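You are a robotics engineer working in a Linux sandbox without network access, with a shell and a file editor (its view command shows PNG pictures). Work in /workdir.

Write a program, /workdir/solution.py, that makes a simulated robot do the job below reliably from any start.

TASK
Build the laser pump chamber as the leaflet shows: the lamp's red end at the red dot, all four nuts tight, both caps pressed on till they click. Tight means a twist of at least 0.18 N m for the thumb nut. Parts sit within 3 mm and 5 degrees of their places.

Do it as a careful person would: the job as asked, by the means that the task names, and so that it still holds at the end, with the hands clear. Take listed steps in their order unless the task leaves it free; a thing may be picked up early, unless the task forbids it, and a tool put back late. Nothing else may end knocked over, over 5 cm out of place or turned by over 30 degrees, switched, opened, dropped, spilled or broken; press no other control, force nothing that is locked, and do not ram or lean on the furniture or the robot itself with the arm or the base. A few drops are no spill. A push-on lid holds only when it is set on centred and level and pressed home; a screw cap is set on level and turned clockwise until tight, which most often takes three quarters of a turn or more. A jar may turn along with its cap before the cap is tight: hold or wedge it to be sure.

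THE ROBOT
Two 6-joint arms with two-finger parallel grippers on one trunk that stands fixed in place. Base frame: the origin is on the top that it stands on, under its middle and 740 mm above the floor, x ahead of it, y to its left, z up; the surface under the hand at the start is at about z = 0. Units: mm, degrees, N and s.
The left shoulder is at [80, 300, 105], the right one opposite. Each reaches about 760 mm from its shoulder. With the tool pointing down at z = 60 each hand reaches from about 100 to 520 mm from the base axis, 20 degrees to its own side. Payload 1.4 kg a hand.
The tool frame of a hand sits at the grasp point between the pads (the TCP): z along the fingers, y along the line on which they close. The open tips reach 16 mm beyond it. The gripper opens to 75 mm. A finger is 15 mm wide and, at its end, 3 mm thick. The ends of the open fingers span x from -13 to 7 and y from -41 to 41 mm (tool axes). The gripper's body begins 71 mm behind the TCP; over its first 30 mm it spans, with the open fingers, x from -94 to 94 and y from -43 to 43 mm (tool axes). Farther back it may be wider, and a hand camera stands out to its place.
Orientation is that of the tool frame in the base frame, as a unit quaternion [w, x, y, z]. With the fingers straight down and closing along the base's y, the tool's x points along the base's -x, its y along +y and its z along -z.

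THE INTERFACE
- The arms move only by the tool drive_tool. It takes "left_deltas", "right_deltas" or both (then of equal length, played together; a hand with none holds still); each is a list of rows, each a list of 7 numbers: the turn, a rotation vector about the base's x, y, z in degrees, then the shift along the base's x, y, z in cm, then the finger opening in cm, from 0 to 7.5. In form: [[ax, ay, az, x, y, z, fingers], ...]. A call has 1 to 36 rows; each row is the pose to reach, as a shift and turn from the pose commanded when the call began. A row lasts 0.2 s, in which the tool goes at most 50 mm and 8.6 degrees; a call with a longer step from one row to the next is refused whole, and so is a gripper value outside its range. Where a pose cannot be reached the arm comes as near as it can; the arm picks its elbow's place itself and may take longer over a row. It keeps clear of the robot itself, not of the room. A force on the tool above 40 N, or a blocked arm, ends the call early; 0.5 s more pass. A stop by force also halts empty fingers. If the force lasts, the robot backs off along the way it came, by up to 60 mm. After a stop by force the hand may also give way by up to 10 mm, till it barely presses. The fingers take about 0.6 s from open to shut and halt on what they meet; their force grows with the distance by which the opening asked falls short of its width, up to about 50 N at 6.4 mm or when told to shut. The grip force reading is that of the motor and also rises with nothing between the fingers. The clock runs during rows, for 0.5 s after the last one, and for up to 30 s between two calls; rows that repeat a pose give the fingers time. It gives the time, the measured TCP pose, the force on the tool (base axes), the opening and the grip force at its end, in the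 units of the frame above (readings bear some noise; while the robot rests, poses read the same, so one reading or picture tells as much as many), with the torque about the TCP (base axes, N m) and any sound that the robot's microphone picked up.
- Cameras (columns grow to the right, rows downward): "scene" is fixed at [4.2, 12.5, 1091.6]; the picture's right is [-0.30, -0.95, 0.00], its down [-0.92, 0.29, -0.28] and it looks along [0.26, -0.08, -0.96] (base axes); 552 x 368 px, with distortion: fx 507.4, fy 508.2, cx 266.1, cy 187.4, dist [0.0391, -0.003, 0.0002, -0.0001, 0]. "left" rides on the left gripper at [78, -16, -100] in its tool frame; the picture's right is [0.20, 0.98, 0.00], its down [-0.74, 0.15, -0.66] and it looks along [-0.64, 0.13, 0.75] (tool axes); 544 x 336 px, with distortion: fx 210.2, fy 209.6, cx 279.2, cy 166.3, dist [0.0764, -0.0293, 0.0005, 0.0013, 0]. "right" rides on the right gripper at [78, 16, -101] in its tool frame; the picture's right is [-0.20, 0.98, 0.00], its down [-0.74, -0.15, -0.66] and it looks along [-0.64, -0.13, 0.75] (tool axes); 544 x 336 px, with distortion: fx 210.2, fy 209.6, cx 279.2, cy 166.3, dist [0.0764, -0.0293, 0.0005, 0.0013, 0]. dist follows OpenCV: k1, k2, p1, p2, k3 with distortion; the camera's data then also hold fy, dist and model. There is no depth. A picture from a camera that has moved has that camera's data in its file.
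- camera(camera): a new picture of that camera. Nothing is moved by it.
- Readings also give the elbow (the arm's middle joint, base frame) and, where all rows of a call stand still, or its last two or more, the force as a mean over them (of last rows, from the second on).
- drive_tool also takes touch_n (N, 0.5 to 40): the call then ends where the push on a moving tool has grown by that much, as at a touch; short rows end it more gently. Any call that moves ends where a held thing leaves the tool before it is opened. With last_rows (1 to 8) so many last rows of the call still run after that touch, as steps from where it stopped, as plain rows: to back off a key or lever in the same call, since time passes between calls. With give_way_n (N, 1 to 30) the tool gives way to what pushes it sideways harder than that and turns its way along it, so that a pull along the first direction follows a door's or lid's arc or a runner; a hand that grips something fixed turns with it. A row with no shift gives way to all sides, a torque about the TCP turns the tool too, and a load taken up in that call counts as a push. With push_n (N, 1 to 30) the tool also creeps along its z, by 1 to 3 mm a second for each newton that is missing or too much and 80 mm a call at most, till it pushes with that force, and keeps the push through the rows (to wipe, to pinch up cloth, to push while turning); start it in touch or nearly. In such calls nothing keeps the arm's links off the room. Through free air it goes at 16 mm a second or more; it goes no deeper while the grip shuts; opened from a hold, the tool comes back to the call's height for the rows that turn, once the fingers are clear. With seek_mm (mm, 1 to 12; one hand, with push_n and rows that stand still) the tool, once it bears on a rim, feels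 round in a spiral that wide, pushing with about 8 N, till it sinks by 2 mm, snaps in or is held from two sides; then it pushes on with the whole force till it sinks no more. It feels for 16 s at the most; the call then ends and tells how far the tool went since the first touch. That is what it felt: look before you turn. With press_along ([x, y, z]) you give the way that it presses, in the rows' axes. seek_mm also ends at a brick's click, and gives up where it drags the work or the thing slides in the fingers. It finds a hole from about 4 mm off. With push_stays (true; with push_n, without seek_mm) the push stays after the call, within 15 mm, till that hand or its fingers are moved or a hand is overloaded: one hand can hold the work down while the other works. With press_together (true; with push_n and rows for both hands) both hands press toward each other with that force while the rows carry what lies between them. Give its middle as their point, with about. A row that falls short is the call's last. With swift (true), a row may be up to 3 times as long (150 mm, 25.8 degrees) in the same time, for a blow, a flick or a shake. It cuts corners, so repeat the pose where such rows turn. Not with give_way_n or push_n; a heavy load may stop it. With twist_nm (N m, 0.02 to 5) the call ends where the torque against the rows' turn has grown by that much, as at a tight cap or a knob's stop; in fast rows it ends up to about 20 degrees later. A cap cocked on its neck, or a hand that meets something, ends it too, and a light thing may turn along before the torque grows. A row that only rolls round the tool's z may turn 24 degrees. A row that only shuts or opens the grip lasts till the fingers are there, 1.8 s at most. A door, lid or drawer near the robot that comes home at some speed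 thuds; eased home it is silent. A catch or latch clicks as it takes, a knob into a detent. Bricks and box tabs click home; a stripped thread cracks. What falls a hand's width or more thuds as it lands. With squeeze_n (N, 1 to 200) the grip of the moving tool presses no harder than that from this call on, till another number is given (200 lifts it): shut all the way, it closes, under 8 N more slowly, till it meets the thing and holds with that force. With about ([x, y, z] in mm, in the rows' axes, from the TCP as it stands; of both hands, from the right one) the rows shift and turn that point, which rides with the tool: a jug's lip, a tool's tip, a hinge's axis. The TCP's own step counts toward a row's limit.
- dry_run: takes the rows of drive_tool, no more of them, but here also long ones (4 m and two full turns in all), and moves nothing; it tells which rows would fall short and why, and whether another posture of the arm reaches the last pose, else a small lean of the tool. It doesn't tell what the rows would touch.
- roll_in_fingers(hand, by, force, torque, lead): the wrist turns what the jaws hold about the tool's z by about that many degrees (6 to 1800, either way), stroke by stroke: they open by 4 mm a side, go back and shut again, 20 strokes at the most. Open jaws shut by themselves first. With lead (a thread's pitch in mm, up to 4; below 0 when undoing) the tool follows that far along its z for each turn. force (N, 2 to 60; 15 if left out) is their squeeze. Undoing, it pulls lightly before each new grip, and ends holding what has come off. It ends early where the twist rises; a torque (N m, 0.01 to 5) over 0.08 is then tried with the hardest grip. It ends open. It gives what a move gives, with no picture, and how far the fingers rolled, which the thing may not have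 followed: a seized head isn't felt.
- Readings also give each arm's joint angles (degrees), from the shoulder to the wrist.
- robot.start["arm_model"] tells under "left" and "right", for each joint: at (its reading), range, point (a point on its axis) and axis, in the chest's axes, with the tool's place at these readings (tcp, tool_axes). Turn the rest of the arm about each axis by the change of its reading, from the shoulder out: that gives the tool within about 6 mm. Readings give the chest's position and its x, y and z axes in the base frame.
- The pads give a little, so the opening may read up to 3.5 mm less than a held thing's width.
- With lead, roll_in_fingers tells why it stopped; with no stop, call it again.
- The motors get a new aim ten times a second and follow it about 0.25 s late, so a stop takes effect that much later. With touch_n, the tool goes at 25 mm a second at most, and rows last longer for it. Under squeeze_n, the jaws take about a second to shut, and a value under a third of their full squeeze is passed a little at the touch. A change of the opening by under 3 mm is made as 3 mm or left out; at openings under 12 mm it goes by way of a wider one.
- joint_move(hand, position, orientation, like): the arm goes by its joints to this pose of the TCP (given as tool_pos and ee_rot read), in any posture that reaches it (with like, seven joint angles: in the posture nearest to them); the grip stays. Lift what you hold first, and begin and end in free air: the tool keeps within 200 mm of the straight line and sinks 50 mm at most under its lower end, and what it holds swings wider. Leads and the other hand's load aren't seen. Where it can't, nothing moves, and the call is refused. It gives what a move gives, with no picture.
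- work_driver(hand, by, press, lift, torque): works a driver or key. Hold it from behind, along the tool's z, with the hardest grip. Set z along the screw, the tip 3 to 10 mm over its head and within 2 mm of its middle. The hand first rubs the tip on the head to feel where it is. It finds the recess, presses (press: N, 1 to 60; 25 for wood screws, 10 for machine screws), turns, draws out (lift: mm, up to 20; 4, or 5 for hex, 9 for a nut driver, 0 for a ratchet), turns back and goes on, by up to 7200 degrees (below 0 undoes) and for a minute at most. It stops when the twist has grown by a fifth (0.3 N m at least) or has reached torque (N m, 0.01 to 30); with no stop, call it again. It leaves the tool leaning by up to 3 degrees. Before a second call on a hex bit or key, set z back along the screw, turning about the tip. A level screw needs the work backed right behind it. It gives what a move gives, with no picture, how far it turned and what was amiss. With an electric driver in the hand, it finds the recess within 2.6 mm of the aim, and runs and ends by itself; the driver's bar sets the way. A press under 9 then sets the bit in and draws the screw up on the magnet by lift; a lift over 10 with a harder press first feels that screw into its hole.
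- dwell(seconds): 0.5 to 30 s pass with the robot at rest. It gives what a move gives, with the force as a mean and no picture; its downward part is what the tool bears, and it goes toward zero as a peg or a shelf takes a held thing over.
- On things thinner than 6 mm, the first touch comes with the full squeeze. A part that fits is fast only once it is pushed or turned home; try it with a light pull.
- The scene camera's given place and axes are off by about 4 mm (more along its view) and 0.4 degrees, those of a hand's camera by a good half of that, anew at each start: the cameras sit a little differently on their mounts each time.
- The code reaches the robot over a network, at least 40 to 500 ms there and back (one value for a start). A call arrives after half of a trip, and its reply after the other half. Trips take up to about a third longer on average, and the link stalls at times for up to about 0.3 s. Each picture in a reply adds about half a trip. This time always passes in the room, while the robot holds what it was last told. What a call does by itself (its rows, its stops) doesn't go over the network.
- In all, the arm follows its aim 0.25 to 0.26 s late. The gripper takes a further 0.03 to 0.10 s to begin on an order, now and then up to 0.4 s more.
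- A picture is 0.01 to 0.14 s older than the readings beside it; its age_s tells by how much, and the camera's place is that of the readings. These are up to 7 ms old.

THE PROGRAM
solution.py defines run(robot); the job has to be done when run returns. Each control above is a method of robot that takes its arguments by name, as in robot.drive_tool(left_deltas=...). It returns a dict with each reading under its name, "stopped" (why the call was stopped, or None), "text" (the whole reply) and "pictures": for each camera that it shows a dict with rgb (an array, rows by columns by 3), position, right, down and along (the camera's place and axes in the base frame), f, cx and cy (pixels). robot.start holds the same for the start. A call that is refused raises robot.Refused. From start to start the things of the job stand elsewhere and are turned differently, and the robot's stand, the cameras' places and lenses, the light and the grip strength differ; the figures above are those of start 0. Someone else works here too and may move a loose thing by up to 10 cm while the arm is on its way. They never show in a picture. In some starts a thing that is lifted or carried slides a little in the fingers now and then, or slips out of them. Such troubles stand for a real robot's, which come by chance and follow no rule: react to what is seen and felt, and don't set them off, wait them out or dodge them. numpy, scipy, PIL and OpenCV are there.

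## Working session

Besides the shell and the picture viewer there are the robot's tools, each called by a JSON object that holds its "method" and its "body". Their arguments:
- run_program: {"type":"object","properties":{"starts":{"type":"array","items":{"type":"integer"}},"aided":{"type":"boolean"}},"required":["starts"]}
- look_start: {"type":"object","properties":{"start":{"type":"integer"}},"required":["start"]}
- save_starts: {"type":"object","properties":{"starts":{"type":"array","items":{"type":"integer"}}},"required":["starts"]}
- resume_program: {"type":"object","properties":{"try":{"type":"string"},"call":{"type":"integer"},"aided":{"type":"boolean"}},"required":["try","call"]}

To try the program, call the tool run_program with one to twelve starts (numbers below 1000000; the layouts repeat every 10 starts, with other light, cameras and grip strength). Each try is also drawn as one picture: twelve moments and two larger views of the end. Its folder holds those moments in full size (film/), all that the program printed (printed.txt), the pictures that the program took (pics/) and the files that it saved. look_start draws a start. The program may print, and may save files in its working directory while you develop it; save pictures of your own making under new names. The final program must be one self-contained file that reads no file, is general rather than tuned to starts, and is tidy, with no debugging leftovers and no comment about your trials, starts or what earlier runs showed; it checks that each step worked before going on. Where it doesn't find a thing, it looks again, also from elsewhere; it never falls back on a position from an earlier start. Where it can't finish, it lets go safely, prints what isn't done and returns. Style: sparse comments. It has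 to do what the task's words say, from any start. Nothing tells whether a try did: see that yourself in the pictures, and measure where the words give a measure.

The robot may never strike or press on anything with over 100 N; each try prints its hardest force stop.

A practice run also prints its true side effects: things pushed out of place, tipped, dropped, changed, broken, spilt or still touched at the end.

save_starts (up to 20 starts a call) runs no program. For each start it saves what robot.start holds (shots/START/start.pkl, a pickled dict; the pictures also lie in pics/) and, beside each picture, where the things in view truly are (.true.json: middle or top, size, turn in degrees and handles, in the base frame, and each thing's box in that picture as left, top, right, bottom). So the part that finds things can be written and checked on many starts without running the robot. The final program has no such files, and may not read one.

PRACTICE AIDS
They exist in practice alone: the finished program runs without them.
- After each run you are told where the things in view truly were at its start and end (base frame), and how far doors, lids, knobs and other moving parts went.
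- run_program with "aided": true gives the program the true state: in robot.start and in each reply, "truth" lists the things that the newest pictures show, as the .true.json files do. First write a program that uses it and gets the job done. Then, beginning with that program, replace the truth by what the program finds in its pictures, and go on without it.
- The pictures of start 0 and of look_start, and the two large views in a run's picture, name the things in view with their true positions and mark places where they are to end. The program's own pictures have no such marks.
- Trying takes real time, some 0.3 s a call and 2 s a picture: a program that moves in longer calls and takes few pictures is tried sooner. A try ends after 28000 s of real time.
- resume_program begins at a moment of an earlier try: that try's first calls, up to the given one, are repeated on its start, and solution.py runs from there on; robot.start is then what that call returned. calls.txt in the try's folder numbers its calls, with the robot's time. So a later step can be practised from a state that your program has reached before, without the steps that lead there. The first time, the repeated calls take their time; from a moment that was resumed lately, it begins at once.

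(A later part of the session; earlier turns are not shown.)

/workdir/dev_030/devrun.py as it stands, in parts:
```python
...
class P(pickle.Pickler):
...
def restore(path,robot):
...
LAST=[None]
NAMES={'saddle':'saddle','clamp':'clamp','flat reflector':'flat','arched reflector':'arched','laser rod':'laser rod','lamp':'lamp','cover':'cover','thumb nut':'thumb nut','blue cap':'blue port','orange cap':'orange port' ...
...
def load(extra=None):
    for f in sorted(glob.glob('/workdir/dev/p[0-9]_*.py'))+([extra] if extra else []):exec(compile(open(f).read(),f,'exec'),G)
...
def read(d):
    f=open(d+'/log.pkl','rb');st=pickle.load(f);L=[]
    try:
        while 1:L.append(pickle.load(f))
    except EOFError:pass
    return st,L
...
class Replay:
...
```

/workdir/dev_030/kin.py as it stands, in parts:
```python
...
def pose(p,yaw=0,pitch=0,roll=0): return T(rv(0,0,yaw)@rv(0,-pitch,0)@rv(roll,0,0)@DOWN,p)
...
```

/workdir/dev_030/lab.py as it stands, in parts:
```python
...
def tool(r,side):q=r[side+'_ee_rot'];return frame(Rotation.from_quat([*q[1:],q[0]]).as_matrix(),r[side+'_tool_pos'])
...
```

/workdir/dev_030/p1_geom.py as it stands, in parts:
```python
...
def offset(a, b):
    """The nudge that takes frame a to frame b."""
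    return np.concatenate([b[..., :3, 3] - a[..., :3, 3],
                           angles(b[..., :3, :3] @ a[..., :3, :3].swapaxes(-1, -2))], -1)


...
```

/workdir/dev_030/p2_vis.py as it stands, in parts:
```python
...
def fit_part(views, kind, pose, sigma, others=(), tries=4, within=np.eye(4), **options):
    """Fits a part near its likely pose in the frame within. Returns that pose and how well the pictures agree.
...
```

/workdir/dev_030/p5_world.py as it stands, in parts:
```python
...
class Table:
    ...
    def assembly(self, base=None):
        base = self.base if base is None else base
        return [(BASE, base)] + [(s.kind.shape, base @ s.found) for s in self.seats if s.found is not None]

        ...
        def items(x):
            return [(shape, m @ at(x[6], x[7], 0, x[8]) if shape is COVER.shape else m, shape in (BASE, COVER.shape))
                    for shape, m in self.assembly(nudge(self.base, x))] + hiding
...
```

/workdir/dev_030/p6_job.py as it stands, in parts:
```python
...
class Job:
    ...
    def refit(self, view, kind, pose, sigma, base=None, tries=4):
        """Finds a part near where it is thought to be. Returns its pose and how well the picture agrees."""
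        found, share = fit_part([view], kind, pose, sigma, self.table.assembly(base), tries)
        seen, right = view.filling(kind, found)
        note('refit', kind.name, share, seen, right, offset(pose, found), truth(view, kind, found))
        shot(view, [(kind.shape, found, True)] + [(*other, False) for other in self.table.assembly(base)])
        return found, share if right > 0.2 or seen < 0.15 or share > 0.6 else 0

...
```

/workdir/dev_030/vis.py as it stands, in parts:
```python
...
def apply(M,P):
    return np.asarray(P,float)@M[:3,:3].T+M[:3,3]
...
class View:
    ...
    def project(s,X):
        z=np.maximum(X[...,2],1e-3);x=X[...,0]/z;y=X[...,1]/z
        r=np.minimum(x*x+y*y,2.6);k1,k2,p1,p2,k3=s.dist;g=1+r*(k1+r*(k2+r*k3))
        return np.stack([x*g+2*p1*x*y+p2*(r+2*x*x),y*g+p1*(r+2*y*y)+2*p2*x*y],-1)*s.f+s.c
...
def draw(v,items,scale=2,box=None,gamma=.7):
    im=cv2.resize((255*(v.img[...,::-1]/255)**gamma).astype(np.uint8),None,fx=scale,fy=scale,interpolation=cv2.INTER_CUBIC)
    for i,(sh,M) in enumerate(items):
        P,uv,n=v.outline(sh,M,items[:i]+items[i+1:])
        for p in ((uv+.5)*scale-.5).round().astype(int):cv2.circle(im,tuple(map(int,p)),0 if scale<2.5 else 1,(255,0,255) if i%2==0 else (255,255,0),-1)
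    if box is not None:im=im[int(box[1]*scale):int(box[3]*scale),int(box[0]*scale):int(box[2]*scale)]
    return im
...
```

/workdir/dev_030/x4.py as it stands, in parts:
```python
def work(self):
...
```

View /workdir/v/a.png

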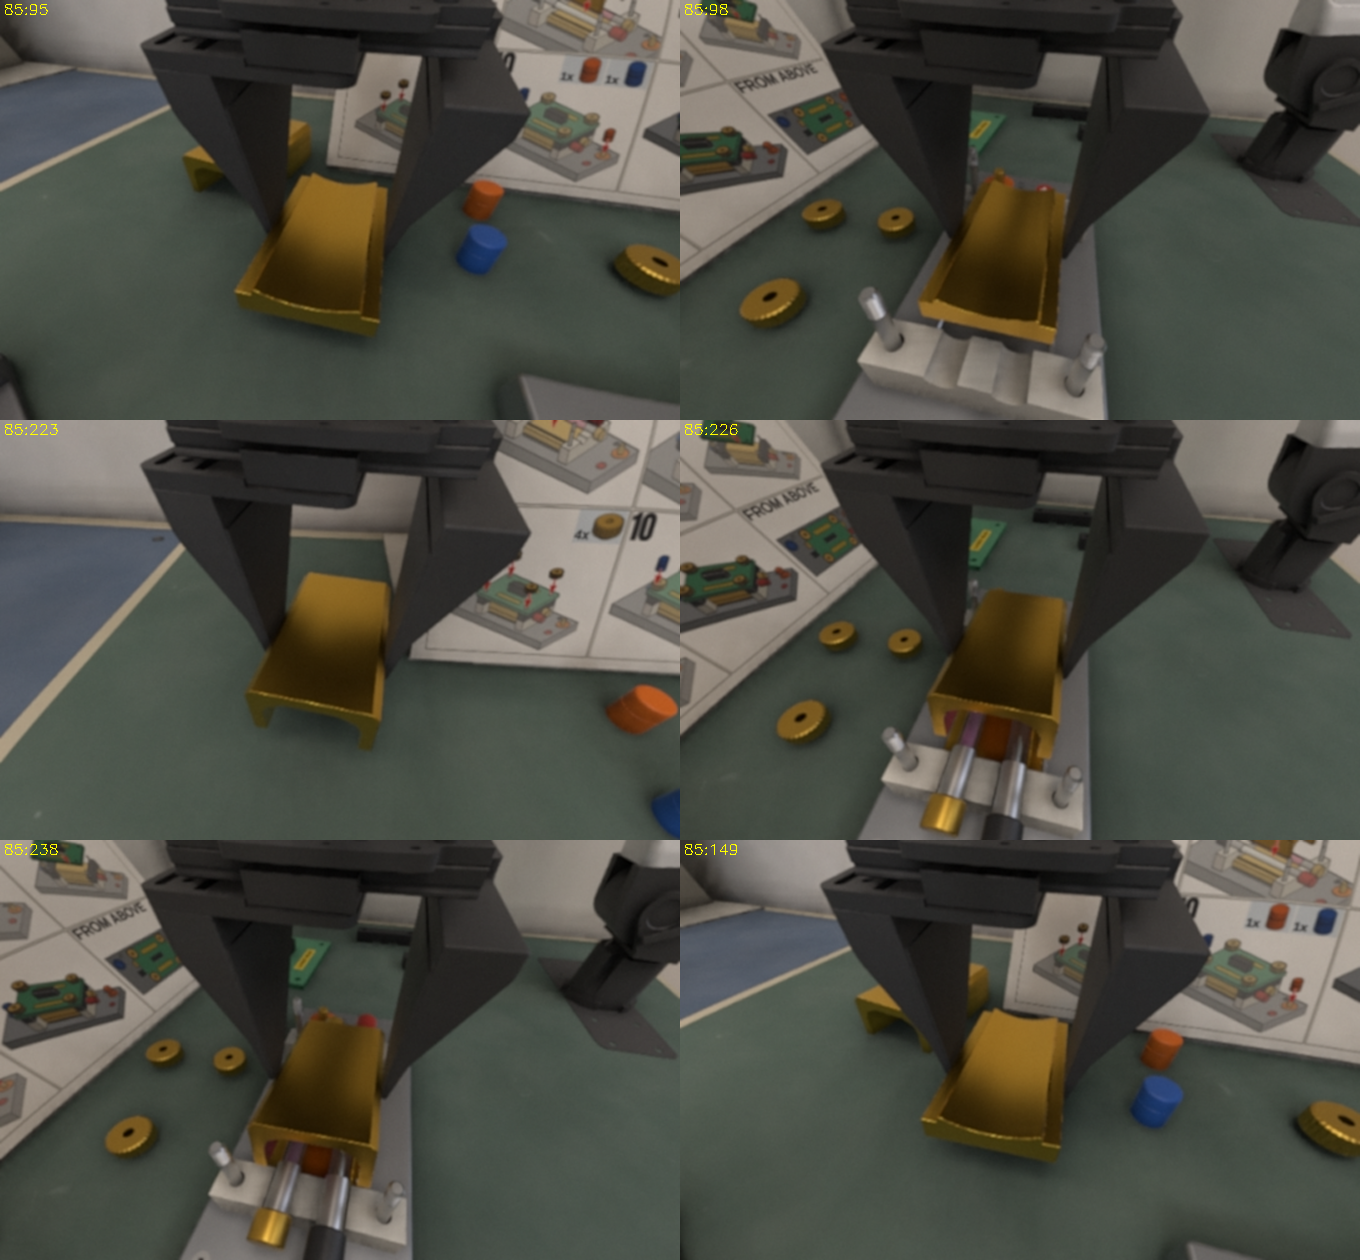

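```bash
cd /workdir && cat dev/sv.py; cat > dev/grab3.py <<'E'
# replays whole runs; saves every check_hold case to hf/
import sys,glob,os;sys.path.insert(0,'/workdir/dev')
import devrun,numpy as np
os.makedirs('hf',exist_ok=True)
for d in sys.argv[1:]:
    devrun.load();G=devrun.G
    J=G['Job'];hold=J.check_hold;refit=J.refit
    def T(kind):return [t for t in devrun.LAST[0] or [] if devrun.NAMES[kind.name] in t['name']]
    def h(self,arm,view,others=(),wide=True):
        before=arm.held,arm.match
        hold(self,arm,view,others,wide);tool=view.pose@G['inv'](arm.mount)
        view.image=view.image.astype(np.uint8)
        devrun.P(open(f'hf/{d[5:8]}_{d[-2:]}_{devrun.N[0]:04d}_hold.pkl','wb')).dump((view,arm.kind,tool,before,(arm.held,arm.match),list(others),wide,T(arm.kind)))
        view.image=view.image.astype(np.float32)
    def r(self,view,kind,pose,sigma,base=None,tries=4):
        o=refit(self,view,kind,pose,sigma,base,tries)
        if base is not None:
            view.image=view.image.astype(np.uint8)
            devrun.P(open(f'hf/{d[5:8]}_{d[-2:]}_{devrun.N[0]:04d}_insp.pkl','wb')).dump((view,kind,pose,base,self.table.assembly(base),o,T(kind)))
            view.image=view.image.astype(np.float32)
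        return o
    J.check_hold,J.refit=h,r
    s=min(int(f.split('_')[-1][:-4]) for f in glob.glob(d+'/state_*.pkl'))
    R=devrun.Replay(d);R.L=R.L[s:]
    job=devrun.restore(f'{d}/state_{s}.pkl',R)
    try:job.work()
    except devrun.End:pass
    print(d,devrun.N[0],flush=True)
E
df -h /workdir | tail -1; export OMP_NUM_THREADS=1; R=(runs/030*/); R=(${R[@]%/}); (python3 dev/grab3.py ${R[@]:0:6} > /tmp/g1.txt 2>&1 &) ; (python3 dev/grab3.py ${R[@]:6:6} > /tmp/g2.txt 2>&1 &) ; grep -h -A1 "  wide" runs/02[0-9]*/notes.txt runs/030*/notes.txt | grep -v "^--" | paste - - | awk '{print}' | sed 's/  */ /g' | awk '{a=$9;b=$16; if (b-a>0.08) print}' | cut -c1-200 | sed 's/#[0-9]* hold//' | awk '{$17="|"$17; print}' | cut -c1-190 | head -60
```

```text
# survey replay: returns job + views
import sys;sys.path.insert(0,'/workdir/dev')
import devrun,glob,pickle
devrun.load();globals().update({k:v for k,v in devrun.G.items() if not k.startswith('__')})
def survey(d):
    devrun.N[0]=0;devrun.LOG.clear();R=devrun.Replay(d);job=Job(R);V=[]
    scan=Table.scan;Table.scan=lambda s,v,*a:V.append(v)
    try:job.survey()
    finally:Table.scan=scan
    return job,V,R
/dev/vda        252G   12G   70G  14% /
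#119 wide [-0.2 -0.0 -0.2 -0.0 0.4 -0.2] 0.41 [-4.8 -0.0 1.7 0.0 -0.7 0.0] 0.54 |laser rod 0.41 [-0.2 -0.0 -0.2 -0.0 0.4 -0.2] 9.30 Terr[0.3 3.7 -1.3]y-108t5
#122 wide [0.1 -0.3 0.1 0.1 -0.5 0.4] 0.43 [-4.2 -0.0 3.2 0.0 0.9 0.3] 0.61 |laser rod 0.61 [-4.2 -0.0 3.2 0.0 0.9 0.3] 9.30 Terr[0.7 -0.1 -2.0]y-90t7
#218 wide [0.4 0.4 -0.5 0.1 0.1 -0.6] 0.48 [-1.1 1.1 -5.2 0.4 -3.0 -0.6] 0.70 |clamp 0.70 [-1.1 1.1 -5.2 0.4 -3.0 -0.6] 17.10 Terr[-0.4 0.7 4.9]y-90t0
#125 wide [0.1 -0.4 -0.0 -0.0 0.2 0.4] 0.36 [-4.8 -0.5 -6.5 -0.0 -5.8 0.4] 0.63 |laser rod 0.63 [-4.8 -0.5 -6.5 -0.0 -5.8 0.4] 9.50 Terr[3.0 3.4 3.8]y-95t9
#121 wide [-0.7 0.0 0.2 -0.0 -1.0 -0.0] 0.43 [-3.8 0.1 -4.6 0.0 -15.5 -0.3] 0.52 |laser rod 0.43 [-0.7 0.0 0.2 -0.0 -1.0 -0.0] 9.40 Terr[1.4 0.4 -1.0]y-115t5
#418 wide [-0.5 -0.4 -0.8 -0.1 1.7 -0.4] 0.66 [0.5 0.1 -2.9 0.0 3.3 -0.0] 0.77 |clamp 0.66 [-0.5 -0.4 -0.8 -0.1 1.7 -0.4] 17.10 Terr[1.2 0.3 0.1]y-89t1
#973 wide [1.0 0.1 0.3 0.0 -0.6 -0.0] 0.12 [-3.2 -0.0 -4.1 -0.0 2.2 0.0] 0.77 |orange cap 0.77 [-3.2 -0.0 -4.1 -0.0 2.2 0.0] 16.80 Terr[1.0 2.9 -4.5]y-93t1
#216 wide [-0.3 -0.7 -0.2 -0.3 0.9 -0.6] 0.45 [2.7 0.5 -5.4 0.3 4.1 0.4] 0.57 |clamp 0.45 [-0.3 -0.7 -0.2 -0.3 0.9 -0.6] 17.20 Terr[0.1 -0.6 -2.1]y-85t1
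#241 wide [0.4 0.1 -0.4 0.1 0.8 -0.2] 0.41 [1.7 0.5 -3.1 0.3 3.0 0.3] 0.51 |clamp 0.41 [0.4 0.1 -0.4 0.1 0.8 -0.2] 17.20 Terr[1.1 0.9 -1.0]y-83t0
#124 wide [-0.4 -0.5 -0.1 0.0 -0.1 0.2] 0.36 [4.4 -0.4 -6.6 -0.0 -3.2 0.3] 0.66 |laser rod 0.66 [4.4 -0.4 -6.6 -0.0 -3.2 0.3] 9.60 Terr[2.9 2.4 2.7]y-97t6
#251 wide [0.1 -1.6 2.3 0.8 -2.6 0.1] 0.51 [-0.9 0.1 7.1 0.1 -2.1 -0.1] 0.76 |cover 0.51 [0.1 -1.6 2.3 0.8 -2.6 0.1] 43.60 Terr[0.2 -0.2 4.3]y-90t2
#291 wide [0.0 -0.0 -0.1 -0.0 0.7 0.1] 0.27 [0.3 0.1 6.7 -0.0 -0.8 0.0] 0.70 |cover 0.70 [0.3 0.1 6.7 -0.0 -0.8 0.0] 43.70 Terr[-0.2 -0.3 -0.2]y-90t1
#172 wide [1.0 0.2 0.8 0.3 0.1 0.1] 0.35 [2.0 0.1 1.9 0.0 -5.1 0.2] 0.68 |arched reflector 0.68 [2.0 0.1 1.9 0.0 -5.1 0.2] 53.70 Terr[0.9 1.0 -0.3]y-91t5
#205 wide [-0.6 0.4 -0.2 0.2 -0.4 0.3] 0.36 [0.9 0.6 -3.3 0.3 3.1 0.5] 0.46 |clamp 0.36 [-0.6 0.4 -0.2 0.2 -0.4 0.3] 17.20 Terr[0.5 -0.8 -2.1]y-84t0
#265 wide [-1.8 -0.9 0.1 -0.1 0.6 -0.8] 0.30 [1.1 0.1 -5.5 0.1 7.0 0.5] 0.48 |lamp 0.30 [-1.8 -0.9 0.1 -0.1 0.6 -0.8] 9.30 Terr[0.7 -6.2 -9.4]y-85t168
#628 wide [-0.7 -0.1 -0.2 0.1 0.0 -0.1] 0.41 [-5.6 0.7 10.6 0.1 -0.0 0.1] 0.49 |thumb nut 0.41 [-0.7 -0.1 -0.2 0.1 0.0 -0.1] 14.40 Terr[3.6 -2.3 2.7]y-64t90
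#816 wide [-0.3 0.0 -0.1 0.0 0.2 0.0] 0.07 [-2.7 0.1 -1.8 -0.0 -13.7 -0.0] 0.39 |blue cap 0.07 [-0.3 0.0 -0.1 0.0 0.2 0.0] 16.70 Terr[5.5 -0.3 -3.1]y-105t0
#819 wide [0.3 0.0 0.1 -0.0 -0.1 -0.0] 0.06 [-1.3 0.0 -0.8 0.0 5.5 -0.0] 0.79 |blue cap 0.79 [-1.3 0.0 -0.8 0.0 5.5 -0.0] 16.70 Terr[8.7 0.1 -2.2]y-151t0
#184 wide [3.1 -0.1 1.0 -0.2 1.6 0.1] 0.44 [5.6 0.1 -0.4 -0.4 -0.3 -0.1] 0.69 |arched reflector 0.44 [3.1 -0.1 1.0 -0.2 1.6 0.1] 53.80 Terr[4.3 -1.6 -2.3]y-38t1
#339 wide [0.0 -0.3 -0.2 -0.1 0.0 0.2] 0.43 [3.8 0.8 -6.6 0.4 -5.9 -0.0] 0.52 |clamp 0.43 [0.0 -0.3 -0.2 -0.1 0.0 0.2] 17.20 Terr[3.7 1.7 -5.1]y-84t13
#646 wide [0.3 -0.1 0.1 -0.0 -0.3 0.0] 0.38 [-1.0 -0.1 2.8 -0.0 2.0 0.0] 0.47 |orange cap 0.38 [0.3 -0.1 0.1 -0.0 -0.3 0.0] 17.00 Terr[1.6 -1.6 2.1]y-88t95
#105 wide [-0.1 0.5 -0.1 0.4 0.2 0.7] 0.36 [-13.9 0.1 1.9 -0.2 -0.2 -0.1] 0.84 |saddle 0.84 [-13.9 0.1 1.9 -0.2 -0.2 -0.1] 17.60 Terr[0.8 2.3 0.3]y-91t0
#660 wide [0.2 -0.1 0.0 -0.0 -0.1 -0.0] 0.07 [5.7 -0.1 1.6 -0.0 -0.2 -0.0] 0.29 |orange cap 0.07 [0.2 -0.1 0.0 -0.0 -0.1 -0.0] 16.80 Terr[5.2 0.8 2.0]y-135t0
#664 wide [-0.5 -0.0 -0.1 0.0 0.1 0.0] 0.07 [4.2 -0.0 2.1 -0.1 -0.3 -0.0] 0.73 |orange cap 0.73 [4.2 -0.0 2.1 -0.1 -0.3 -0.0] 16.60 Terr[1.6 0.9 -0.2]y-138t0
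#234 wide [-0.9 0.3 0.1 0.2 -1.8 -0.3] 0.31 [-1.7 -0.4 -0.8 -0.2 -17.3 -0.1] 0.39 |arched reflector 0.31 [-0.9 0.3 0.1 0.2 -1.8 -0.3] 53.70 Terr[0.5 -0.5 3.7]y-6t179
#298 wide [0.2 0.5 0.4 0.3 -0.6 0.2] 0.26 [-1.0 -0.1 4.1 0.2 -8.7 -0.2] 0.35 |arched reflector 0.26 [0.2 0.5 0.4 0.3 -0.6 0.2] 53.70 Terr[0.5 -4.3 -2.3]y-91t174
#309 wide [-0.2 -0.1 0.3 0.2 -1.1 0.1] 0.26 [-1.4 -0.7 3.2 -0.1 -8.3 -0.3] 0.35 |arched reflector 0.26 [-0.2 -0.1 0.3 0.2 -1.1 0.1] 53.70 Terr[0.4 -4.5 -2.0]y-91t175
#354 wide [-0.6 1.3 -0.2 0.7 -1.2 -0.8] 0.23 [-5.4 1.5 -1.9 1.0 -0.3 -0.5] 0.38 |arched reflector 0.23 [-0.6 1.3 -0.2 0.7 -1.2 -0.8] 53.90 Terr[6.1 0.6 -10.0]y-9t178
#422 wide [1.3 1.0 -1.1 0.1 -0.9 -0.8] 0.28 [-7.4 1.1 0.1 0.3 -0.7 -0.9] 0.38 |arched reflector 0.28 [1.3 1.0 -1.1 0.1 -0.9 -0.8] 53.80 Terr[3.0 0.3 -8.7]y-8t178
#651 wide [-0.4 0.0 0.6 0.1 -1.2 0.2] 0.34 [-1.5 0.2 -3.0 0.1 -15.5 -0.7] 0.45 |arched reflector 0.34 [-0.4 0.0 0.6 0.1 -1.2 0.2] 53.70 Terr[1.9 -3.0 -8.3]y-89t177
#663 wide [0.1 0.1 0.2 -0.2 -1.2 0.2] 0.33 [5.6 -0.1 2.7 -0.4 -3.4 0.1] 0.42 |arched reflector 0.33 [0.1 0.1 0.2 -0.2 -1.2 0.2] 53.70 Terr[1.6 -4.1 -9.3]y-90t176
#497 wide [-0.6 -0.2 -0.4 0.2 3.1 -0.7] 0.19 [1.7 0.3 6.9 0.0 -0.6 -0.8] 0.33 |cover 0.19 [-0.6 -0.2 -0.4 0.2 3.1 -0.7] 44.30 Terr[-0.1 -2.1 21.5]y-88t0
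#533 wide [1.1 -0.3 0.6 0.7 -5.0 0.2] 0.43 [1.3 0.7 9.2 0.1 3.4 -0.2] 0.78 |cover 0.78 [1.3 0.7 9.2 0.1 3.4 -0.2] 43.70 Terr[2.1 -2.3 -0.0]y-90t2
#171 wide [1.6 0.1 3.2 0.4 2.7 0.2] 0.51 [-0.4 0.1 7.0 -0.1 -1.7 -0.0] 0.76 |arched reflector 0.51 [1.6 0.1 3.2 0.4 2.7 0.2] 53.80 Terr[1.8 0.9 3.4]y-90t2
#263 wide [0.5 0.0 0.1 -0.2 -0.6 -0.4] 0.40 [-2.7 -0.1 8.6 0.0 3.4 -0.0] 0.71 |clamp 0.71 [-2.7 -0.1 8.6 0.0 3.4 -0.0] 17.10 Terr[6.9 1.9 -2.1]y91t0
#656 wide [0.0 0.0 0.0 0.0 0.0 0.0] 0.00 [-0.5 0.1 2.2 0.1 5.5 0.0] 0.81 |blue cap 0.81 [-0.5 0.1 2.2 0.1 5.5 0.0] 16.90 Terr[4.2 -1.3 -2.2]y-69t0
#109 wide [-0.6 -0.3 0.1 0.3 1.2 1.3] 0.31 [3.0 0.1 -7.8 0.1 -5.2 0.8] 0.42 |flat reflector 0.31 [-0.6 -0.3 0.1 0.3 1.2 1.3] 53.60 Terr[0.5 2.0 4.7]y-90t12
#149 wide [-2.7 0.3 -0.7 -0.1 -3.3 -0.1] 0.38 [-5.7 0.5 -0.9 -0.6 0.2 0.1] 0.59 |flat reflector 0.38 [-2.7 0.3 -0.7 -0.1 -3.3 -0.1] 53.70 Terr[-2.7 -0.7 -3.8]y2t1
#152 wide [-2.8 -0.0 0.3 -0.4 0.5 -0.1] 0.42 [-1.8 -0.2 3.6 -0.3 5.9 0.1] 0.52 |flat reflector 0.42 [-2.8 -0.0 0.3 -0.4 0.5 -0.1] 53.60 Terr[0.0 -0.2 3.2]y-90t5
#226 wide [0.8 0.4 -0.1 0.3 -0.3 -0.3] 0.40 [1.7 0.1 5.4 0.2 3.5 -0.1] 0.50 |arched reflector 0.40 [0.8 0.4 -0.1 0.3 -0.3 -0.3] 53.70 Terr[1.7 -0.1 7.4]y-90t7
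#238 wide [0.7 0.0 0.9 0.6 -1.3 -0.5] 0.33 [2.7 -0.2 8.1 0.2 4.4 -0.3] 0.44 |arched reflector 0.33 [0.7 0.0 0.9 0.6 -1.3 -0.5] 53.40 Terr[0.6 -1.0 12.4]y-89t9
#263 wide [0.6 -0.1 -0.5 -0.2 -1.9 0.5] 0.20 [6.3 0.2 0.8 0.0 0.5 0.4] 0.29 |cover 0.20 [0.6 -0.1 -0.5 -0.2 -1.9 0.5] 37.10 Terr[0.1 -0.5 23.3]y-89t0
#771 wide [0.0 0.0 0.0 0.0 0.0 0.0] 0.00 [-1.0 0.1 2.1 0.1 5.0 0.0] 0.85 |blue cap 0.85 [-1.0 0.1 2.1 0.1 5.0 0.0] 16.60 Terr[0.6 -0.1 -1.7]y-92t0
```

```bash
cd /workdir && sleep 420; cat /tmp/g1.txt /tmp/g2.txt; ls hf | wc -l; du -sh hf
```

```text
The pump chamber is built.
runs/030_start77 695
Trouble with the left clamp: the clamp is not home yet.
Trouble with the far right thumb nut: the thumb nut slipped out of the fingers.
Trouble with the near right thumb nut: the fingers did not close on the thumb nut.
Trouble with the near right thumb nut: the thumb nut slipped out of the fingers.
The pump chamber is built.
runs/030_start78 981
Trouble with the left clamp: the clamp is not home yet.
The pump chamber is built.
runs/030_start80 808
The pump chamber is built.
runs/030_start81 701
The pump chamber is built.
runs/030_start82 718
The pump chamber is built.
runs/030_start83 675
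Trouble with the right saddle: the saddle slipped out of the fingers.
Trouble with the left saddle: the saddle slipped out of the fingers.
The pump chamber is built.
runs/030_start84 923
486
1.2G	hf
```

```bash
cd /workdir && cat > dev/hl.py <<'E'
import sys,glob,pickle,os,re;sys.path.insert(0,'/workdir/dev')
import devrun
devrun.load();globals().update({k:v for k,v in devrun.G.items() if not k.startswith('__')})
KINDS={k.name:k for k in list(devrun.G.values())+list(CAPS.values()) if isinstance(k,Kind)}
def load(f):
    u=type('U',(pickle.Unpickler,),{'persistent_load':lambda s,n:KINDS[n]})(open(f,'rb'));o=u.load();o[0].image=o[0].image.astype(np.float32);return o
def terr(kind,pose,T):
    if not T:return np.full(3,np.nan)
    p=apply(pose,(kind.points.min(0)+kind.points.max(0))/2)
    return min((p-t['centre'] for t in T),key=norm)
E
cat > dev/h1.py <<'E'
# natural cases: narrow result against thorough wide result
exec(open('/workdir/dev/hl.py').read())
import time
out={}
for f in sorted(glob.glob('hf/*hold.pkl'))[int(sys.argv[1])::2]:
    view,kind,tool,(h0,m0),(h1,m1),others,wide,T=load(f)
    t=time.time()
    held,share=fit_part([view],kind,h0,[1,0.5,0.7,0.6,1.5,0.6],others,4,tool)
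    slid,better=fit_part([view],kind,h0,[5,0.5,5,0.6,8,0.6],others,30,tool,enough=0.97)
    out[f]=(kind.name,wide,bool(others),m0,share,offset(h0,held),better,offset(h0,slid),terr(kind,tool@held,T),terr(kind,tool@slid,T),time.time()-t,held,slid)
pickle.dump(out,open(f'/tmp/h1_{sys.argv[1]}.pkl','wb'))
E
sleep 200; cat /tmp/g1.txt /tmp/g2.txt | grep runs; pgrep -f grab3
```

```text
runs/030_start77 695
runs/030_start78 981
runs/030_start80 808
runs/030_start81 701
runs/030_start82 718
runs/030_start83 675
runs/030_start84 923
10664
```

```bash
cd /workdir && export OMP_NUM_THREADS=1; ls hf | cut -c1-6 | uniq -c; ls hf | tail -2; ps aux | grep grab3 | head -2 | cut -c1-200; (python3 dev/grab3.py runs/030_start86 runs/030_start87 runs/030_start88 runs/030_start89 > /tmp/g1.txt 2>&1 &) ; sleep 5; echo
```

```text
     59 030_77
     69 030_78
     61 030_80
     58 030_81
     56 030_82
     54 030_83
     60 030_84
     84 030_85
030_85_1431_hold.pkl
030_85_1455_hold.pkl
agent    10846  0.0  0.0   4320  2680 ?        S    02:16   0:00 grep grab3
```

```bash
cd /workdir && kill 10664; export OMP_NUM_THREADS=1; sleep 330; cat /tmp/g1.txt | grep runs; pgrep -f grab3; ls hf | wc -l
```

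```text
runs/030_start86 711
runs/030_start87 749
runs/030_start88 790
runs/030_start89 830
731
```

```bash
cd /workdir && export OMP_NUM_THREADS=1; ls hf/*hold* | wc -l; (timeout 560 python3 dev/h1.py 0 & timeout 560 python3 dev/h1.py 1; wait); cat > dev/h1r.py <<'E'
import pickle,numpy as np,collections
np.set_printoptions(suppress=True,precision=1,linewidth=200)
o={};[o.update(pickle.load(open(f'/tmp/h1_{i}.pkl','rb'))) for i in (0,1)]
f=lambda a:'['+' '.join(f'{x:.1f}' for x in a)+']'
print('time',np.mean([v[10] for v in o.values()]))
S=collections.defaultdict(list)
for k,(name,wide,oth,m0,share,d0,better,d1,e0,e1,*_) in sorted(o.items()):
    S[name].append(share)
    if np.abs((d1-d0)[:3]).max()>1.8 and better-share>0.02:print(k[7:14],name[:6],int(wide),int(oth),f'm{m0:.2f} {share:.2f} {better:.2f}',f((d0)[[0,2,4]]),f(d1[[0,2,4]]),'T',f(e0),f(e1))
for k,v in S.items():print(k,len(v),np.percentile(v,[5,25,50,75]).round(2)*100)
E
python3 dev/h1r.py
```

```text
535
time 0.2906009834503459
77_0171 arched 1 1 m0.81 0.52 0.76 [1.7 3.2 2.8] [-0.4 7.0 -1.8] T [1.8 1.0 3.5] [1.6 -0.2 -0.2]
77_0184 arched 1 1 m0.51 0.58 0.81 [-0.6 1.1 0.3] [-1.5 3.6 -3.5] T [0.7 0.3 2.8] [0.7 0.3 0.5]
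77_0217 clamp 1 0 m0.00 0.53 0.64 [0.3 -0.0 0.4] [2.8 -3.3 1.2] T [-1.5 0.1 -0.1] [-3.8 0.7 3.2]
77_0220 clamp 1 1 m0.53 0.68 0.75 [0.1 -0.2 0.2] [2.4 -3.6 1.7] T [0.6 -1.0 -0.0] [-1.5 -0.2 3.3]
78_0146 laser  0 1 m0.79 0.82 0.86 [-0.2 -0.7 1.1] [-0.8 2.3 2.5] T [5.4 0.8 -0.8] [5.5 0.2 -3.8]
78_0215 clamp 1 1 m0.77 0.67 0.77 [0.0 -0.1 0.3] [1.4 -2.8 3.3] T [4.1 1.2 -0.3] [3.2 1.8 2.3]
78_0292 clamp 0 1 m0.70 0.63 0.79 [0.3 -0.2 -0.1] [-5.2 5.9 0.5] T [2.5 0.4 2.9] [8.5 1.5 -2.7]
78_0308 clamp 0 1 m0.68 0.61 0.75 [-0.4 0.1 0.8] [-4.1 5.5 -0.8] T [2.5 0.5 2.7] [6.5 1.6 -2.4]
78_0801 thumb  1 0 m0.00 0.65 0.72 [0.6 0.3 -0.0] [-0.8 2.9 -0.0] T [-1.6 -1.7 1.9] [0.3 -1.5 -0.3]
80_0133 laser  0 1 m0.69 0.69 0.74 [-0.2 -0.3 0.4] [-1.0 2.9 1.4] T [3.3 0.8 -1.1] [3.5 0.1 -4.3]
80_0217 clamp 1 0 m0.00 0.31 0.35 [0.1 -0.5 0.2] [1.8 -2.6 1.3] T [-2.9 0.3 1.8] [-3.7 0.8 4.4]
80_0221 clamp 1 1 m0.31 0.58 0.72 [0.5 -0.3 -0.8] [-3.0 4.0 -2.4] T [6.6 -0.3 3.1] [4.7 0.8 -2.1]
80_0228 clamp 0 1 m0.58 0.72 0.80 [-0.3 0.7 -0.1] [6.2 -7.5 -0.0] T [5.1 1.4 -0.5] [9.1 -0.9 9.2]
80_0263 clamp 1 0 m0.00 0.40 0.70 [0.5 0.1 -0.5] [-2.7 8.6 3.4] T [-0.9 1.8 3.6] [6.8 1.9 -2.1]
80_0416 thumb  1 0 m0.00 0.76 0.81 [0.8 0.9 0.6] [-0.7 3.2 0.4] T [3.8 -0.2 -0.5] [5.4 -0.8 -2.6]
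81_0199 clamp 1 0 m0.00 0.49 0.60 [1.0 0.0 0.9] [2.8 -3.3 3.5] T [-0.8 -1.0 -0.1] [-2.2 -0.1 3.2]
81_0202 clamp 1 1 m0.49 0.62 0.75 [0.1 -0.3 0.5] [2.1 -3.3 1.9] T [0.8 0.1 0.1] [-1.0 0.9 3.1]
81_0234 clamp 1 0 m0.00 0.45 0.48 [0.4 -0.1 0.2] [1.8 -2.0 1.4] T [-0.9 -0.7 1.8] [-1.7 -0.7 4.0]
81_0237 clamp 1 1 m0.44 0.57 0.80 [0.3 -0.5 0.7] [3.1 -4.0 3.0] T [0.6 -0.1 -0.2] [1.8 -0.8 4.0]
81_0462 thumb  1 0 m0.00 0.72 0.77 [0.3 0.5 1.0] [-1.6 2.9 0.2] T [-2.4 0.7 0.8] [-1.6 2.9 -1.1]
81_0647 blue c 1 1 m0.76 0.60 0.75 [-0.1 0.1 -0.1] [1.9 -3.0 2.9] T [-0.2 0.8 -0.2] [-0.2 3.1 2.4]
81_0676 orange 1 0 m0.00 0.61 0.74 [-1.1 -0.5 -0.1] [0.7 -3.0 2.6] T [0.1 2.8 -2.8] [-0.7 0.7 -1.4]
81_0679 orange 1 1 m0.61 0.73 0.81 [0.0 -0.2 -0.8] [1.4 -2.1 1.8] T [1.3 0.6 -1.3] [-0.2 -0.0 -0.3]
82_0147 lamp 1 0 m0.00 0.68 0.73 [0.1 0.8 -0.9] [0.8 2.7 2.4] T [3.1 3.7 0.2] [3.2 3.1 -1.7]
82_0196 clamp 1 1 m0.46 0.63 0.67 [0.1 -0.2 0.1] [2.8 -3.6 0.6] T [1.2 1.4 0.3] [-1.4 2.2 3.6]
82_0235 clamp 1 1 m0.64 0.61 0.66 [0.0 -0.1 0.0] [1.7 -3.3 1.9] T [2.9 0.5 -0.1] [1.0 1.3 2.7]
82_0242 clamp 0 1 m0.61 0.49 0.67 [0.2 -0.1 -0.2] [-0.5 -5.7 -2.2] T [2.2 1.1 -0.5] [1.6 2.6 5.1]
82_0491 thumb  1 0 m0.00 0.79 0.82 [0.0 0.4 0.5] [-1.4 2.3 -0.2] T [1.1 -0.7 1.2] [1.7 0.8 -0.4]
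82_0494 thumb  1 1 m0.79 0.85 0.88 [-0.2 0.3 0.1] [-1.7 2.3 -0.8] T [3.2 0.0 0.9] [2.9 1.8 -0.8]
82_0660 blue c 1 1 m0.81 0.79 0.86 [-0.0 0.1 0.4] [0.5 -1.8 -5.3] T [4.1 0.5 -2.3] [2.4 0.4 -0.5]
83_0195 clamp 1 1 m0.43 0.59 0.64 [0.1 -0.3 0.3] [2.1 -3.4 1.8] T [0.1 -1.5 -0.4] [-1.9 -0.8 2.5]
84_0322 lamp 0 1 m0.81 0.77 0.79 [-0.1 0.3 0.5] [0.6 -2.6 -0.6] T [0.6 -1.5 -2.5] [0.4 -0.6 0.2]
84_0374 clamp 0 1 m0.83 0.66 0.73 [0.1 -0.2 0.2] [1.2 -2.7 2.4] T [-0.2 0.1 -0.5] [-1.2 0.5 1.8]
84_0896 orange 1 0 m0.00 0.71 0.82 [-2.5 -1.0 0.1] [-1.1 -3.2 3.0] T [1.3 0.7 -2.4] [1.6 -1.1 -1.2]
85_0098 flat r 1 1 m0.57 0.42 0.48 [3.4 -0.8 1.4] [1.0 5.3 -0.6] T [1.4 2.9 5.4] [0.4 -0.2 -0.1]
85_0109 flat r 1 1 m0.43 0.32 0.41 [-0.5 0.1 1.5] [-0.4 -6.3 -3.0] T [0.5 2.0 4.6] [1.2 3.7 10.9]
85_0119 flat r 1 1 m0.31 0.36 0.45 [1.4 0.3 -0.6] [1.7 -5.6 -4.6] T [1.1 3.5 3.3] [1.4 5.3 9.0]
85_0128 flat r 1 1 m0.36 0.33 0.45 [2.1 0.4 -1.0] [0.9 -8.3 -4.2] T [1.7 6.3 2.9] [2.5 7.0 11.6]
85_0149 flat r 1 0 m0.00 0.38 0.59 [-2.7 -0.7 -3.3] [-5.7 -0.9 0.2] T [-2.7 -0.7 -3.8] [0.6 -0.4 -3.0]
85_0152 flat r 1 1 m0.38 0.42 0.52 [-2.8 0.3 0.5] [-1.8 3.6 5.9] T [0.0 -0.2 3.2] [-0.1 -0.3 -0.2]
85_0189 laser  0 1 m0.66 0.58 0.61 [-1.9 1.1 -1.3] [-1.3 2.9 1.6] T [-0.6 -1.9 -1.4] [-0.7 -1.5 -3.2]
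85_0226 arched 1 1 m0.60 0.40 0.59 [0.8 0.1 -0.1] [3.0 7.8 6.3] T [1.7 -0.1 7.3] [1.2 -0.2 -0.7]
85_0238 arched 1 1 m0.40 0.33 0.46 [0.6 0.8 -1.4] [3.2 7.6 3.3] T [0.6 -1.1 12.4] [0.3 -0.2 5.5]
85_0283 clamp 0 1 m0.87 0.71 0.76 [0.4 -0.0 -0.2] [2.8 -2.1 1.2] T [0.8 0.1 0.0] [-2.0 0.3 0.8]
86_0142 lamp 1 0 m0.00 0.65 0.68 [-0.9 -0.2 0.3] [-1.4 3.6 2.4] T [7.7 0.1 0.5] [7.7 -0.4 -3.3]
86_0145 lamp 1 1 m0.65 0.68 0.75 [-0.8 0.9 -0.6] [-0.7 3.4 1.6] T [3.0 -0.1 -0.7] [3.2 0.0 -3.1]
86_0190 clamp 1 0 m0.00 0.57 0.67 [0.3 -0.4 0.2] [2.5 -4.0 2.5] T [-1.1 -0.4 -1.3] [-2.9 0.3 2.3]
86_0194 clamp 1 1 m0.57 0.69 0.76 [0.1 -0.1 0.3] [2.3 -3.6 2.5] T [3.4 -0.9 0.1] [1.6 -0.1 3.6]
86_0225 clamp 0 1 m0.70 0.59 0.65 [-0.3 -0.4 -0.8] [0.3 -3.9 2.0] T [3.1 -0.8 0.4] [2.0 0.2 3.6]
87_0214 clamp 1 0 m0.00 0.54 0.61 [0.1 -0.1 -0.2] [3.7 -5.3 1.7] T [-1.2 -0.3 -0.3] [-4.5 0.8 4.8]
87_0223 clamp 0 1 m0.63 0.67 0.83 [-0.4 0.4 0.2] [-1.6 2.5 -2.1] T [0.3 -0.4 0.3] [1.1 -0.8 -1.8]
87_0263 cover 1 0 m0.00 0.19 0.26 [0.8 -0.3 -1.0] [5.7 -3.1 -6.0] T [0.0 -0.3 23.1] [-6.2 -0.5 25.4]
88_0218 clamp 1 1 m0.75 0.66 0.72 [0.0 -0.1 0.2] [2.8 -4.0 1.3] T [4.4 0.7 0.1] [1.5 1.7 3.7]
89_0228 lamp 1 1 m0.70 0.72 0.78 [0.4 0.8 -0.5] [1.0 2.8 2.7] T [0.2 -0.1 -1.9] [0.3 0.5 -4.0]
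89_0232 lamp 0 1 m0.72 0.74 0.78 [-0.1 0.5 0.4] [0.7 -2.2 -0.3] T [-0.1 -0.6 -2.3] [-0.3 0.2 0.4]
89_0277 clamp 1 1 m0.69 0.75 0.85 [0.2 -0.3 0.3] [1.4 -2.3 1.4] T [0.1 -0.0 -0.3] [-1.0 0.4 1.7]
89_0313 clamp 1 1 m0.76 0.63 0.83 [0.4 0.0 -0.7] [-0.8 1.9 -3.0] T [-1.3 -0.5 -0.8] [-1.9 0.0 -2.9]
89_0375 thumb  1 1 m0.92 0.81 0.93 [1.0 -0.3 -4.8] [-1.0 1.3 -8.2] T [0.3 -2.6 1.0] [0.5 -1.0 -0.4]
saddle 81 [77. 82. 85. 89.]
flat reflector 42 [36. 53. 59. 65.]
laser rod 36 [56. 66. 69. 74.]
lamp 36 [60. 68. 70. 74.]
arched reflector 40 [51. 68. 74. 77.]
clamp 93 [48. 63. 73. 79.]
cover 38 [73. 77. 78. 80.]
thumb nut 124 [70. 83. 86. 89.]
blue cap 22 [ 3. 69. 76. 80.]
orange cap 23 [56. 66. 77. 81.]
```

```bash
cd /workdir && export OMP_NUM_THREADS=1; cat > dev/h2.py <<'E'
exec(open('/workdir/dev/hl.py').read())
o={};[o.update(pickle.load(open(f'/tmp/h1_{i}.pkl','rb'))) for i in (0,1)]
ims=[]
for a in sys.argv[1:]:
    f=f'hf/030_{a}_hold.pkl';view,kind,tool,(h0,m0),(h1,m1),others,wide,T=load(f)
    if not ims:print(T[0])
    row=[]
    for h in (None,o[f][-2],o[f][-1]):
        it=[(kind.shape,tool@h,True)]+[(s,m,False) for s,m in others] if h is not None else []
        v=copy.copy(view);v.image=255*(view.image/255)**0.55
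        im=devrun.draw(v,it,4)
        px=view.project(apply(inv(view.pose)@tool@h1,kind.points));c=(np.array(im.shape[1::-1])-4*(px.min(0)+px.max(0))/2).astype(int)
        row.append(np.pad(im,((400,400),(400,400),(0,0)))[c[1]+400-230:c[1]+400+230,c[0]+400-230:c[0]+400+230])
    ims.append(np.hstack(row))
cv2.imwrite('v/a.png',np.vstack(ims))
E
python3 dev/h2.py 81_0237 77_0220 86_0194
```

```text
{'name': 'tube clamp', 'centre': [333.0, -105.0, 53.0], 'size': [18.0, 92.0, 18.0], 'yaw': -90.0, 'tilt': 0, 'foot_top_z': [44.0, 62.0]}
```

View /workdir/v/a.png

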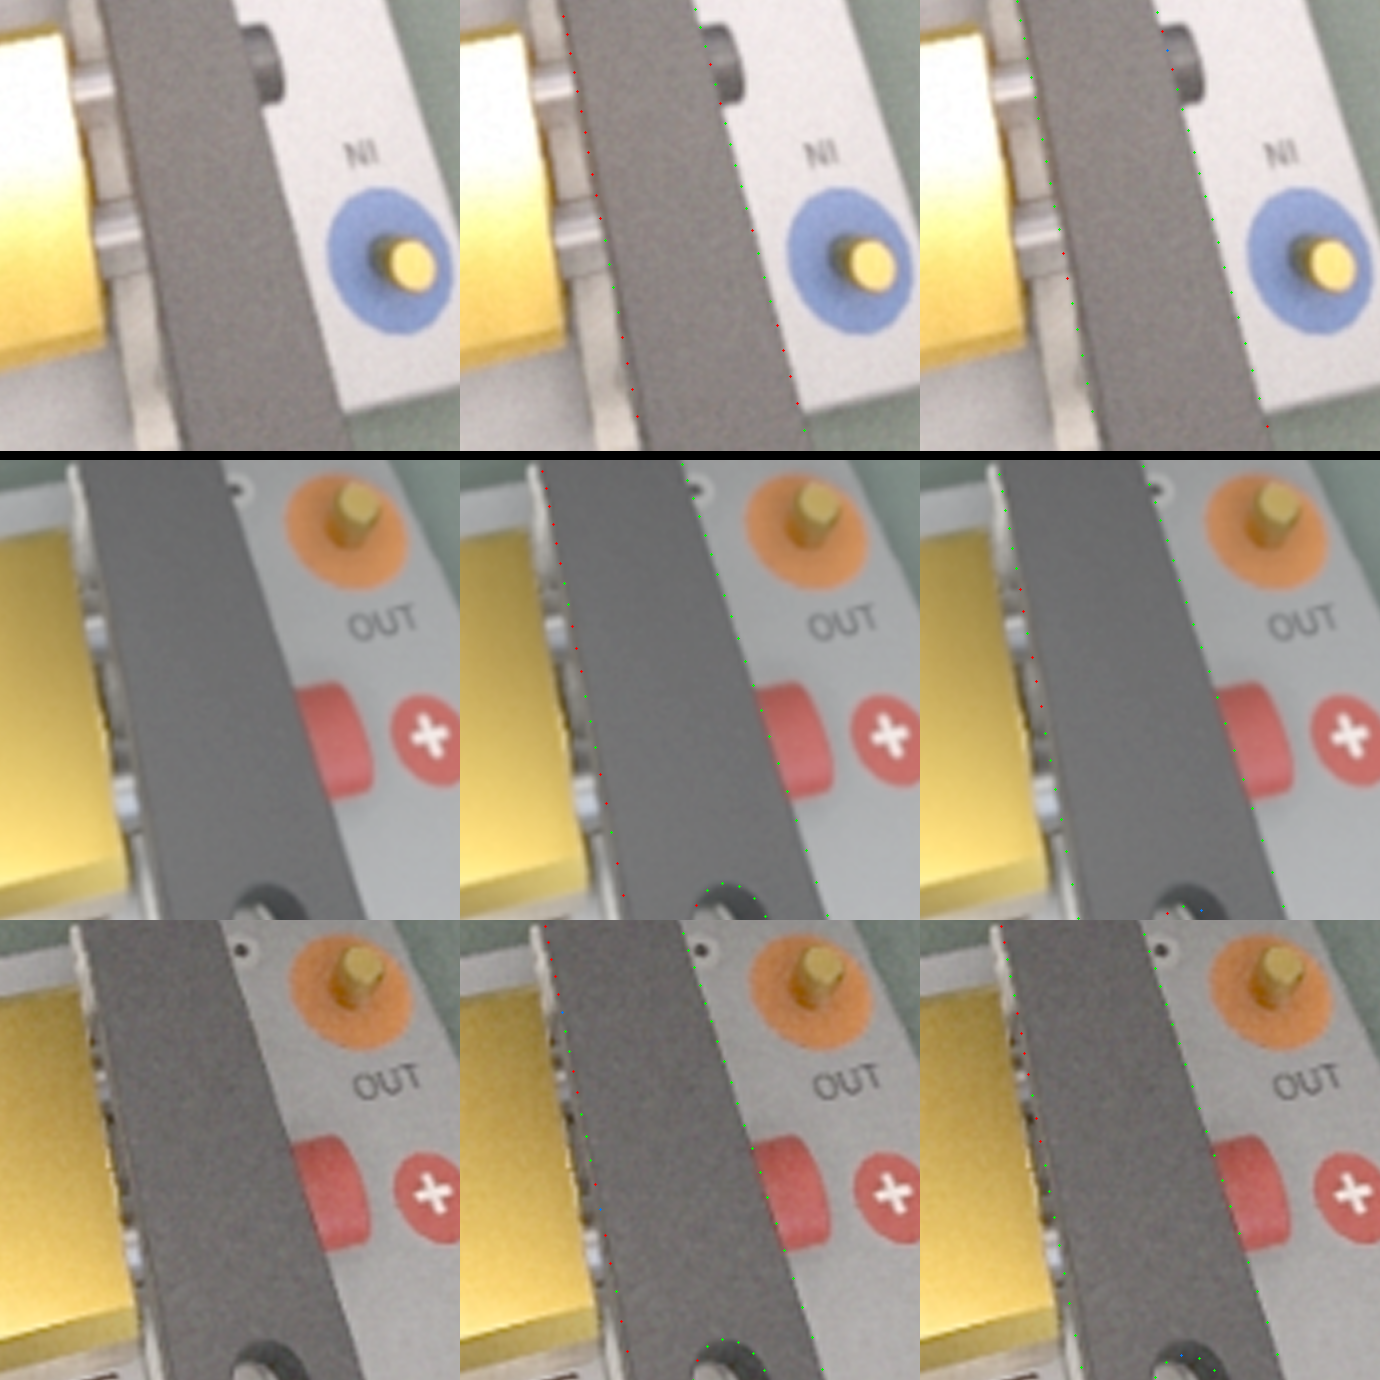

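```bash
cd /workdir && sed -n 108,224p dev/p1_geom.py; sed -n 271,278p dev/p1_geom.py
```

```text
# ---------------------------------------------------------------- shapes

class Shape:
    """Sampled edges for fitting, and convex solids for occlusion and clearance."""

    def __init__(self, step=3.0):
        self.step = step
        self.samples = np.zeros((0, 12))  # point, tangent, normals of the two faces
        self.tubes, self.solids = [], []
        self.corners = np.zeros((0, 3))

    def line(self, a, b, n1, n2, trim=1.0):
        a, b = np.array(a, float), np.array(b, float)
        length = norm(b - a)
        if length > 2 * trim + 0.2:
            n = max(1, round(length / self.step))
            ts = (trim + (length - 2 * trim) * (np.arange(n) + 0.5) / n) / length
            self.samples = np.vstack([self.samples] + [np.r_[a + (b - a) * t, unit(b - a), n1, n2] for t in ts])
        return self

    def ring(self, centre, radius, n, axis=UP, rim=False):
        spokes = self.spokes(axis, n)
        rows = [np.r_[centre + radius * e, np.cross(axis, e), axis, e if rim else axis] for e in spokes]
        self.samples = np.vstack([self.samples] + rows)
        return self

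    @staticmethod
    def spokes(axis, n):
        u = unit(np.cross(axis, [0.3, 0.5, 0.81]))
        t = np.arange(n) * 2 * math.pi / n
        return np.outer(np.cos(t), u) + np.outer(np.sin(t), np.cross(axis, u))

    def solid(self, points):
        points = np.array(points, float)
        self.solids.append((np.unique(ConvexHull(points).equations.round(4), axis=0), points))
        self.corners = np.vstack([self.corners, points])
        return self

    def block(self, lo, hi):
        return self.solid(corners(lo, hi))

    def cylinder(self, a, b, radius, ends=(True, True), n=20, opaque=True):
        a, b = np.array(a, float), np.array(b, float)
        axis = unit(b - a)
        for end, sign, shown in zip((a, b), (-1, 1), ends):
            if shown:
                self.ring(end, radius, n, sign * axis, rim=True)
        self.tubes.append((a + axis, b - axis, radius, max(2, round(norm(b - a) / self.step))))
        if opaque:
            self.solid([end + radius * e for end in (a, b) for e in self.spokes(axis, 12)])
        return self

    def prism(self, profile, half, smooth=()):
        """Edges of an (x, z) profile, given anticlockwise, drawn out along y."""
        points = np.array([(x, 0, z) for x, z in profile], float)
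        along = unit(np.roll(points, -1, 0) - points)
        normals = np.c_[along[:, 2], np.zeros(len(points)), -along[:, 0]]
        y = np.array([0, 1.0, 0])
        for i, p in enumerate(points):
            j = (i + 1) % len(points)
            if i not in smooth:
                self.line(p - half * y, p + half * y, normals[i - 1], normals[i])
            for s in (-1, 1):
                self.line(p + s * half * y, points[j] + s * half * y, normals[i], s * y,
                          0 if i in smooth or j in smooth else 1)
        return self

    def box(self, x, y, z0, z1):
        return self.prism([(-x, z0), (x, z0), (x, z1), (-x, z1)], y).block((-x, -y, z0), (x, y, z1))

    def edges(self, eye):
        """Points and tangents of the edges that can be seen from eye."""
        s = self.samples
        to_eye = unit(eye - s[:, :3])
        s = s[np.maximum((to_eye * s[:, 6:9]).sum(1), (to_eye * s[:, 9:]).sum(1)) > 0.08]
        points, tangents = [s[:, :3]], [s[:, 3:6]]
        for a, b, radius, n in self.tubes:
            axis = unit(b - a)
            out = eye - a - axis * ((eye - a) @ axis)
            k = radius / max(norm(out), 1e-6)
            for side in (-1, 1) if k < 0.9 else ():
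                rim = radius * (unit(out) * k + side * np.cross(axis, unit(out)) * math.sqrt(1 - k * k))
                points.append(a + rim + np.outer((np.arange(n) + 0.5) / n, b - a))
                tangents.append(np.tile(axis, (n, 1)))
        points, tangents = np.vstack(points), np.vstack(tangents)
        seen = ~self.hides(eye, points, -0.35)
        return points[seen], tangents[seen]

    def hides(self, eye, points, grow):
        hidden = np.zeros(len(points), bool)
        for planes, _ in self.solids:
            rate = (points - eye) @ planes[:, :3].T
            t = (grow - planes[:, :3] @ eye - planes[:, 3]) / np.where(np.abs(rate) < 1e-9, 1e-9, rate)
            enter, leave = np.where(rate < 0, t, 0).max(1), np.where(rate >= 0, t, 1).min(1)
            hidden |= np.maximum(enter, 0) < np.minimum(leave, 1)
        return hidden


# Base frame: the middle of the plate's top. Parts stand on their origin; tubes lie through theirs.
PLATE, STUD_TOP, THREAD_FOOT, PORT_TOP = 20.2, 59.2, 46.6, 14.0
STUDS = [(36, -54), (-36, 54), (36, 54), (-36, -54)]
SPOTS = {'blue': (30, 107, 0), 'orange': (30, -107, 0), 'red': (-13, -107, 0)}


def base_shape():
    s = Shape(4).block((-54.5, -124.5, -PLATE), (54.5, 124.5, -1.25))
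    for e in (-1, 1):
        s.line((54.5 * e, -124.5, -1.25), (54.5 * e, 124.5, -1.25), (e, 0, 0), UP)
        s.line((-54.5, 124.5 * e, -1.25), (54.5, 124.5 * e, -1.25), (0, e, 0), UP)
        s.ring((30, 107 * e, 0), 13.85, 28).ring((44, 85 * e, 0), 1.65, 8)
        s.cylinder((30, 107 * e, 0), (30, 107 * e, 13.8), 3.9, (False, True), 12)
    for x, y in STUDS:
        s.cylinder((x, y, 0), (x, y, STUD_TOP - 1), 2.95, (False, False))
        s.ring((x, y, STUD_TOP), 1.9, 10, rim=True)
    return s.ring(SPOTS['red'], 7.87, 24)


def tube_shape(half, core):
    s = Shape(5)
    for e in (-1, 1):
        s.cylinder((0, 64.7 * e, 0), (0, half * e, 0), 8.45, n=36)
        s.cylinder((0, 42.6 * e, 0), (0, 64.7 * e, 0), 5.95, (True, False), 36)
    return s.cylinder((0, -42.6, 0), (0, 42.6, 0), core, (False, False))
```

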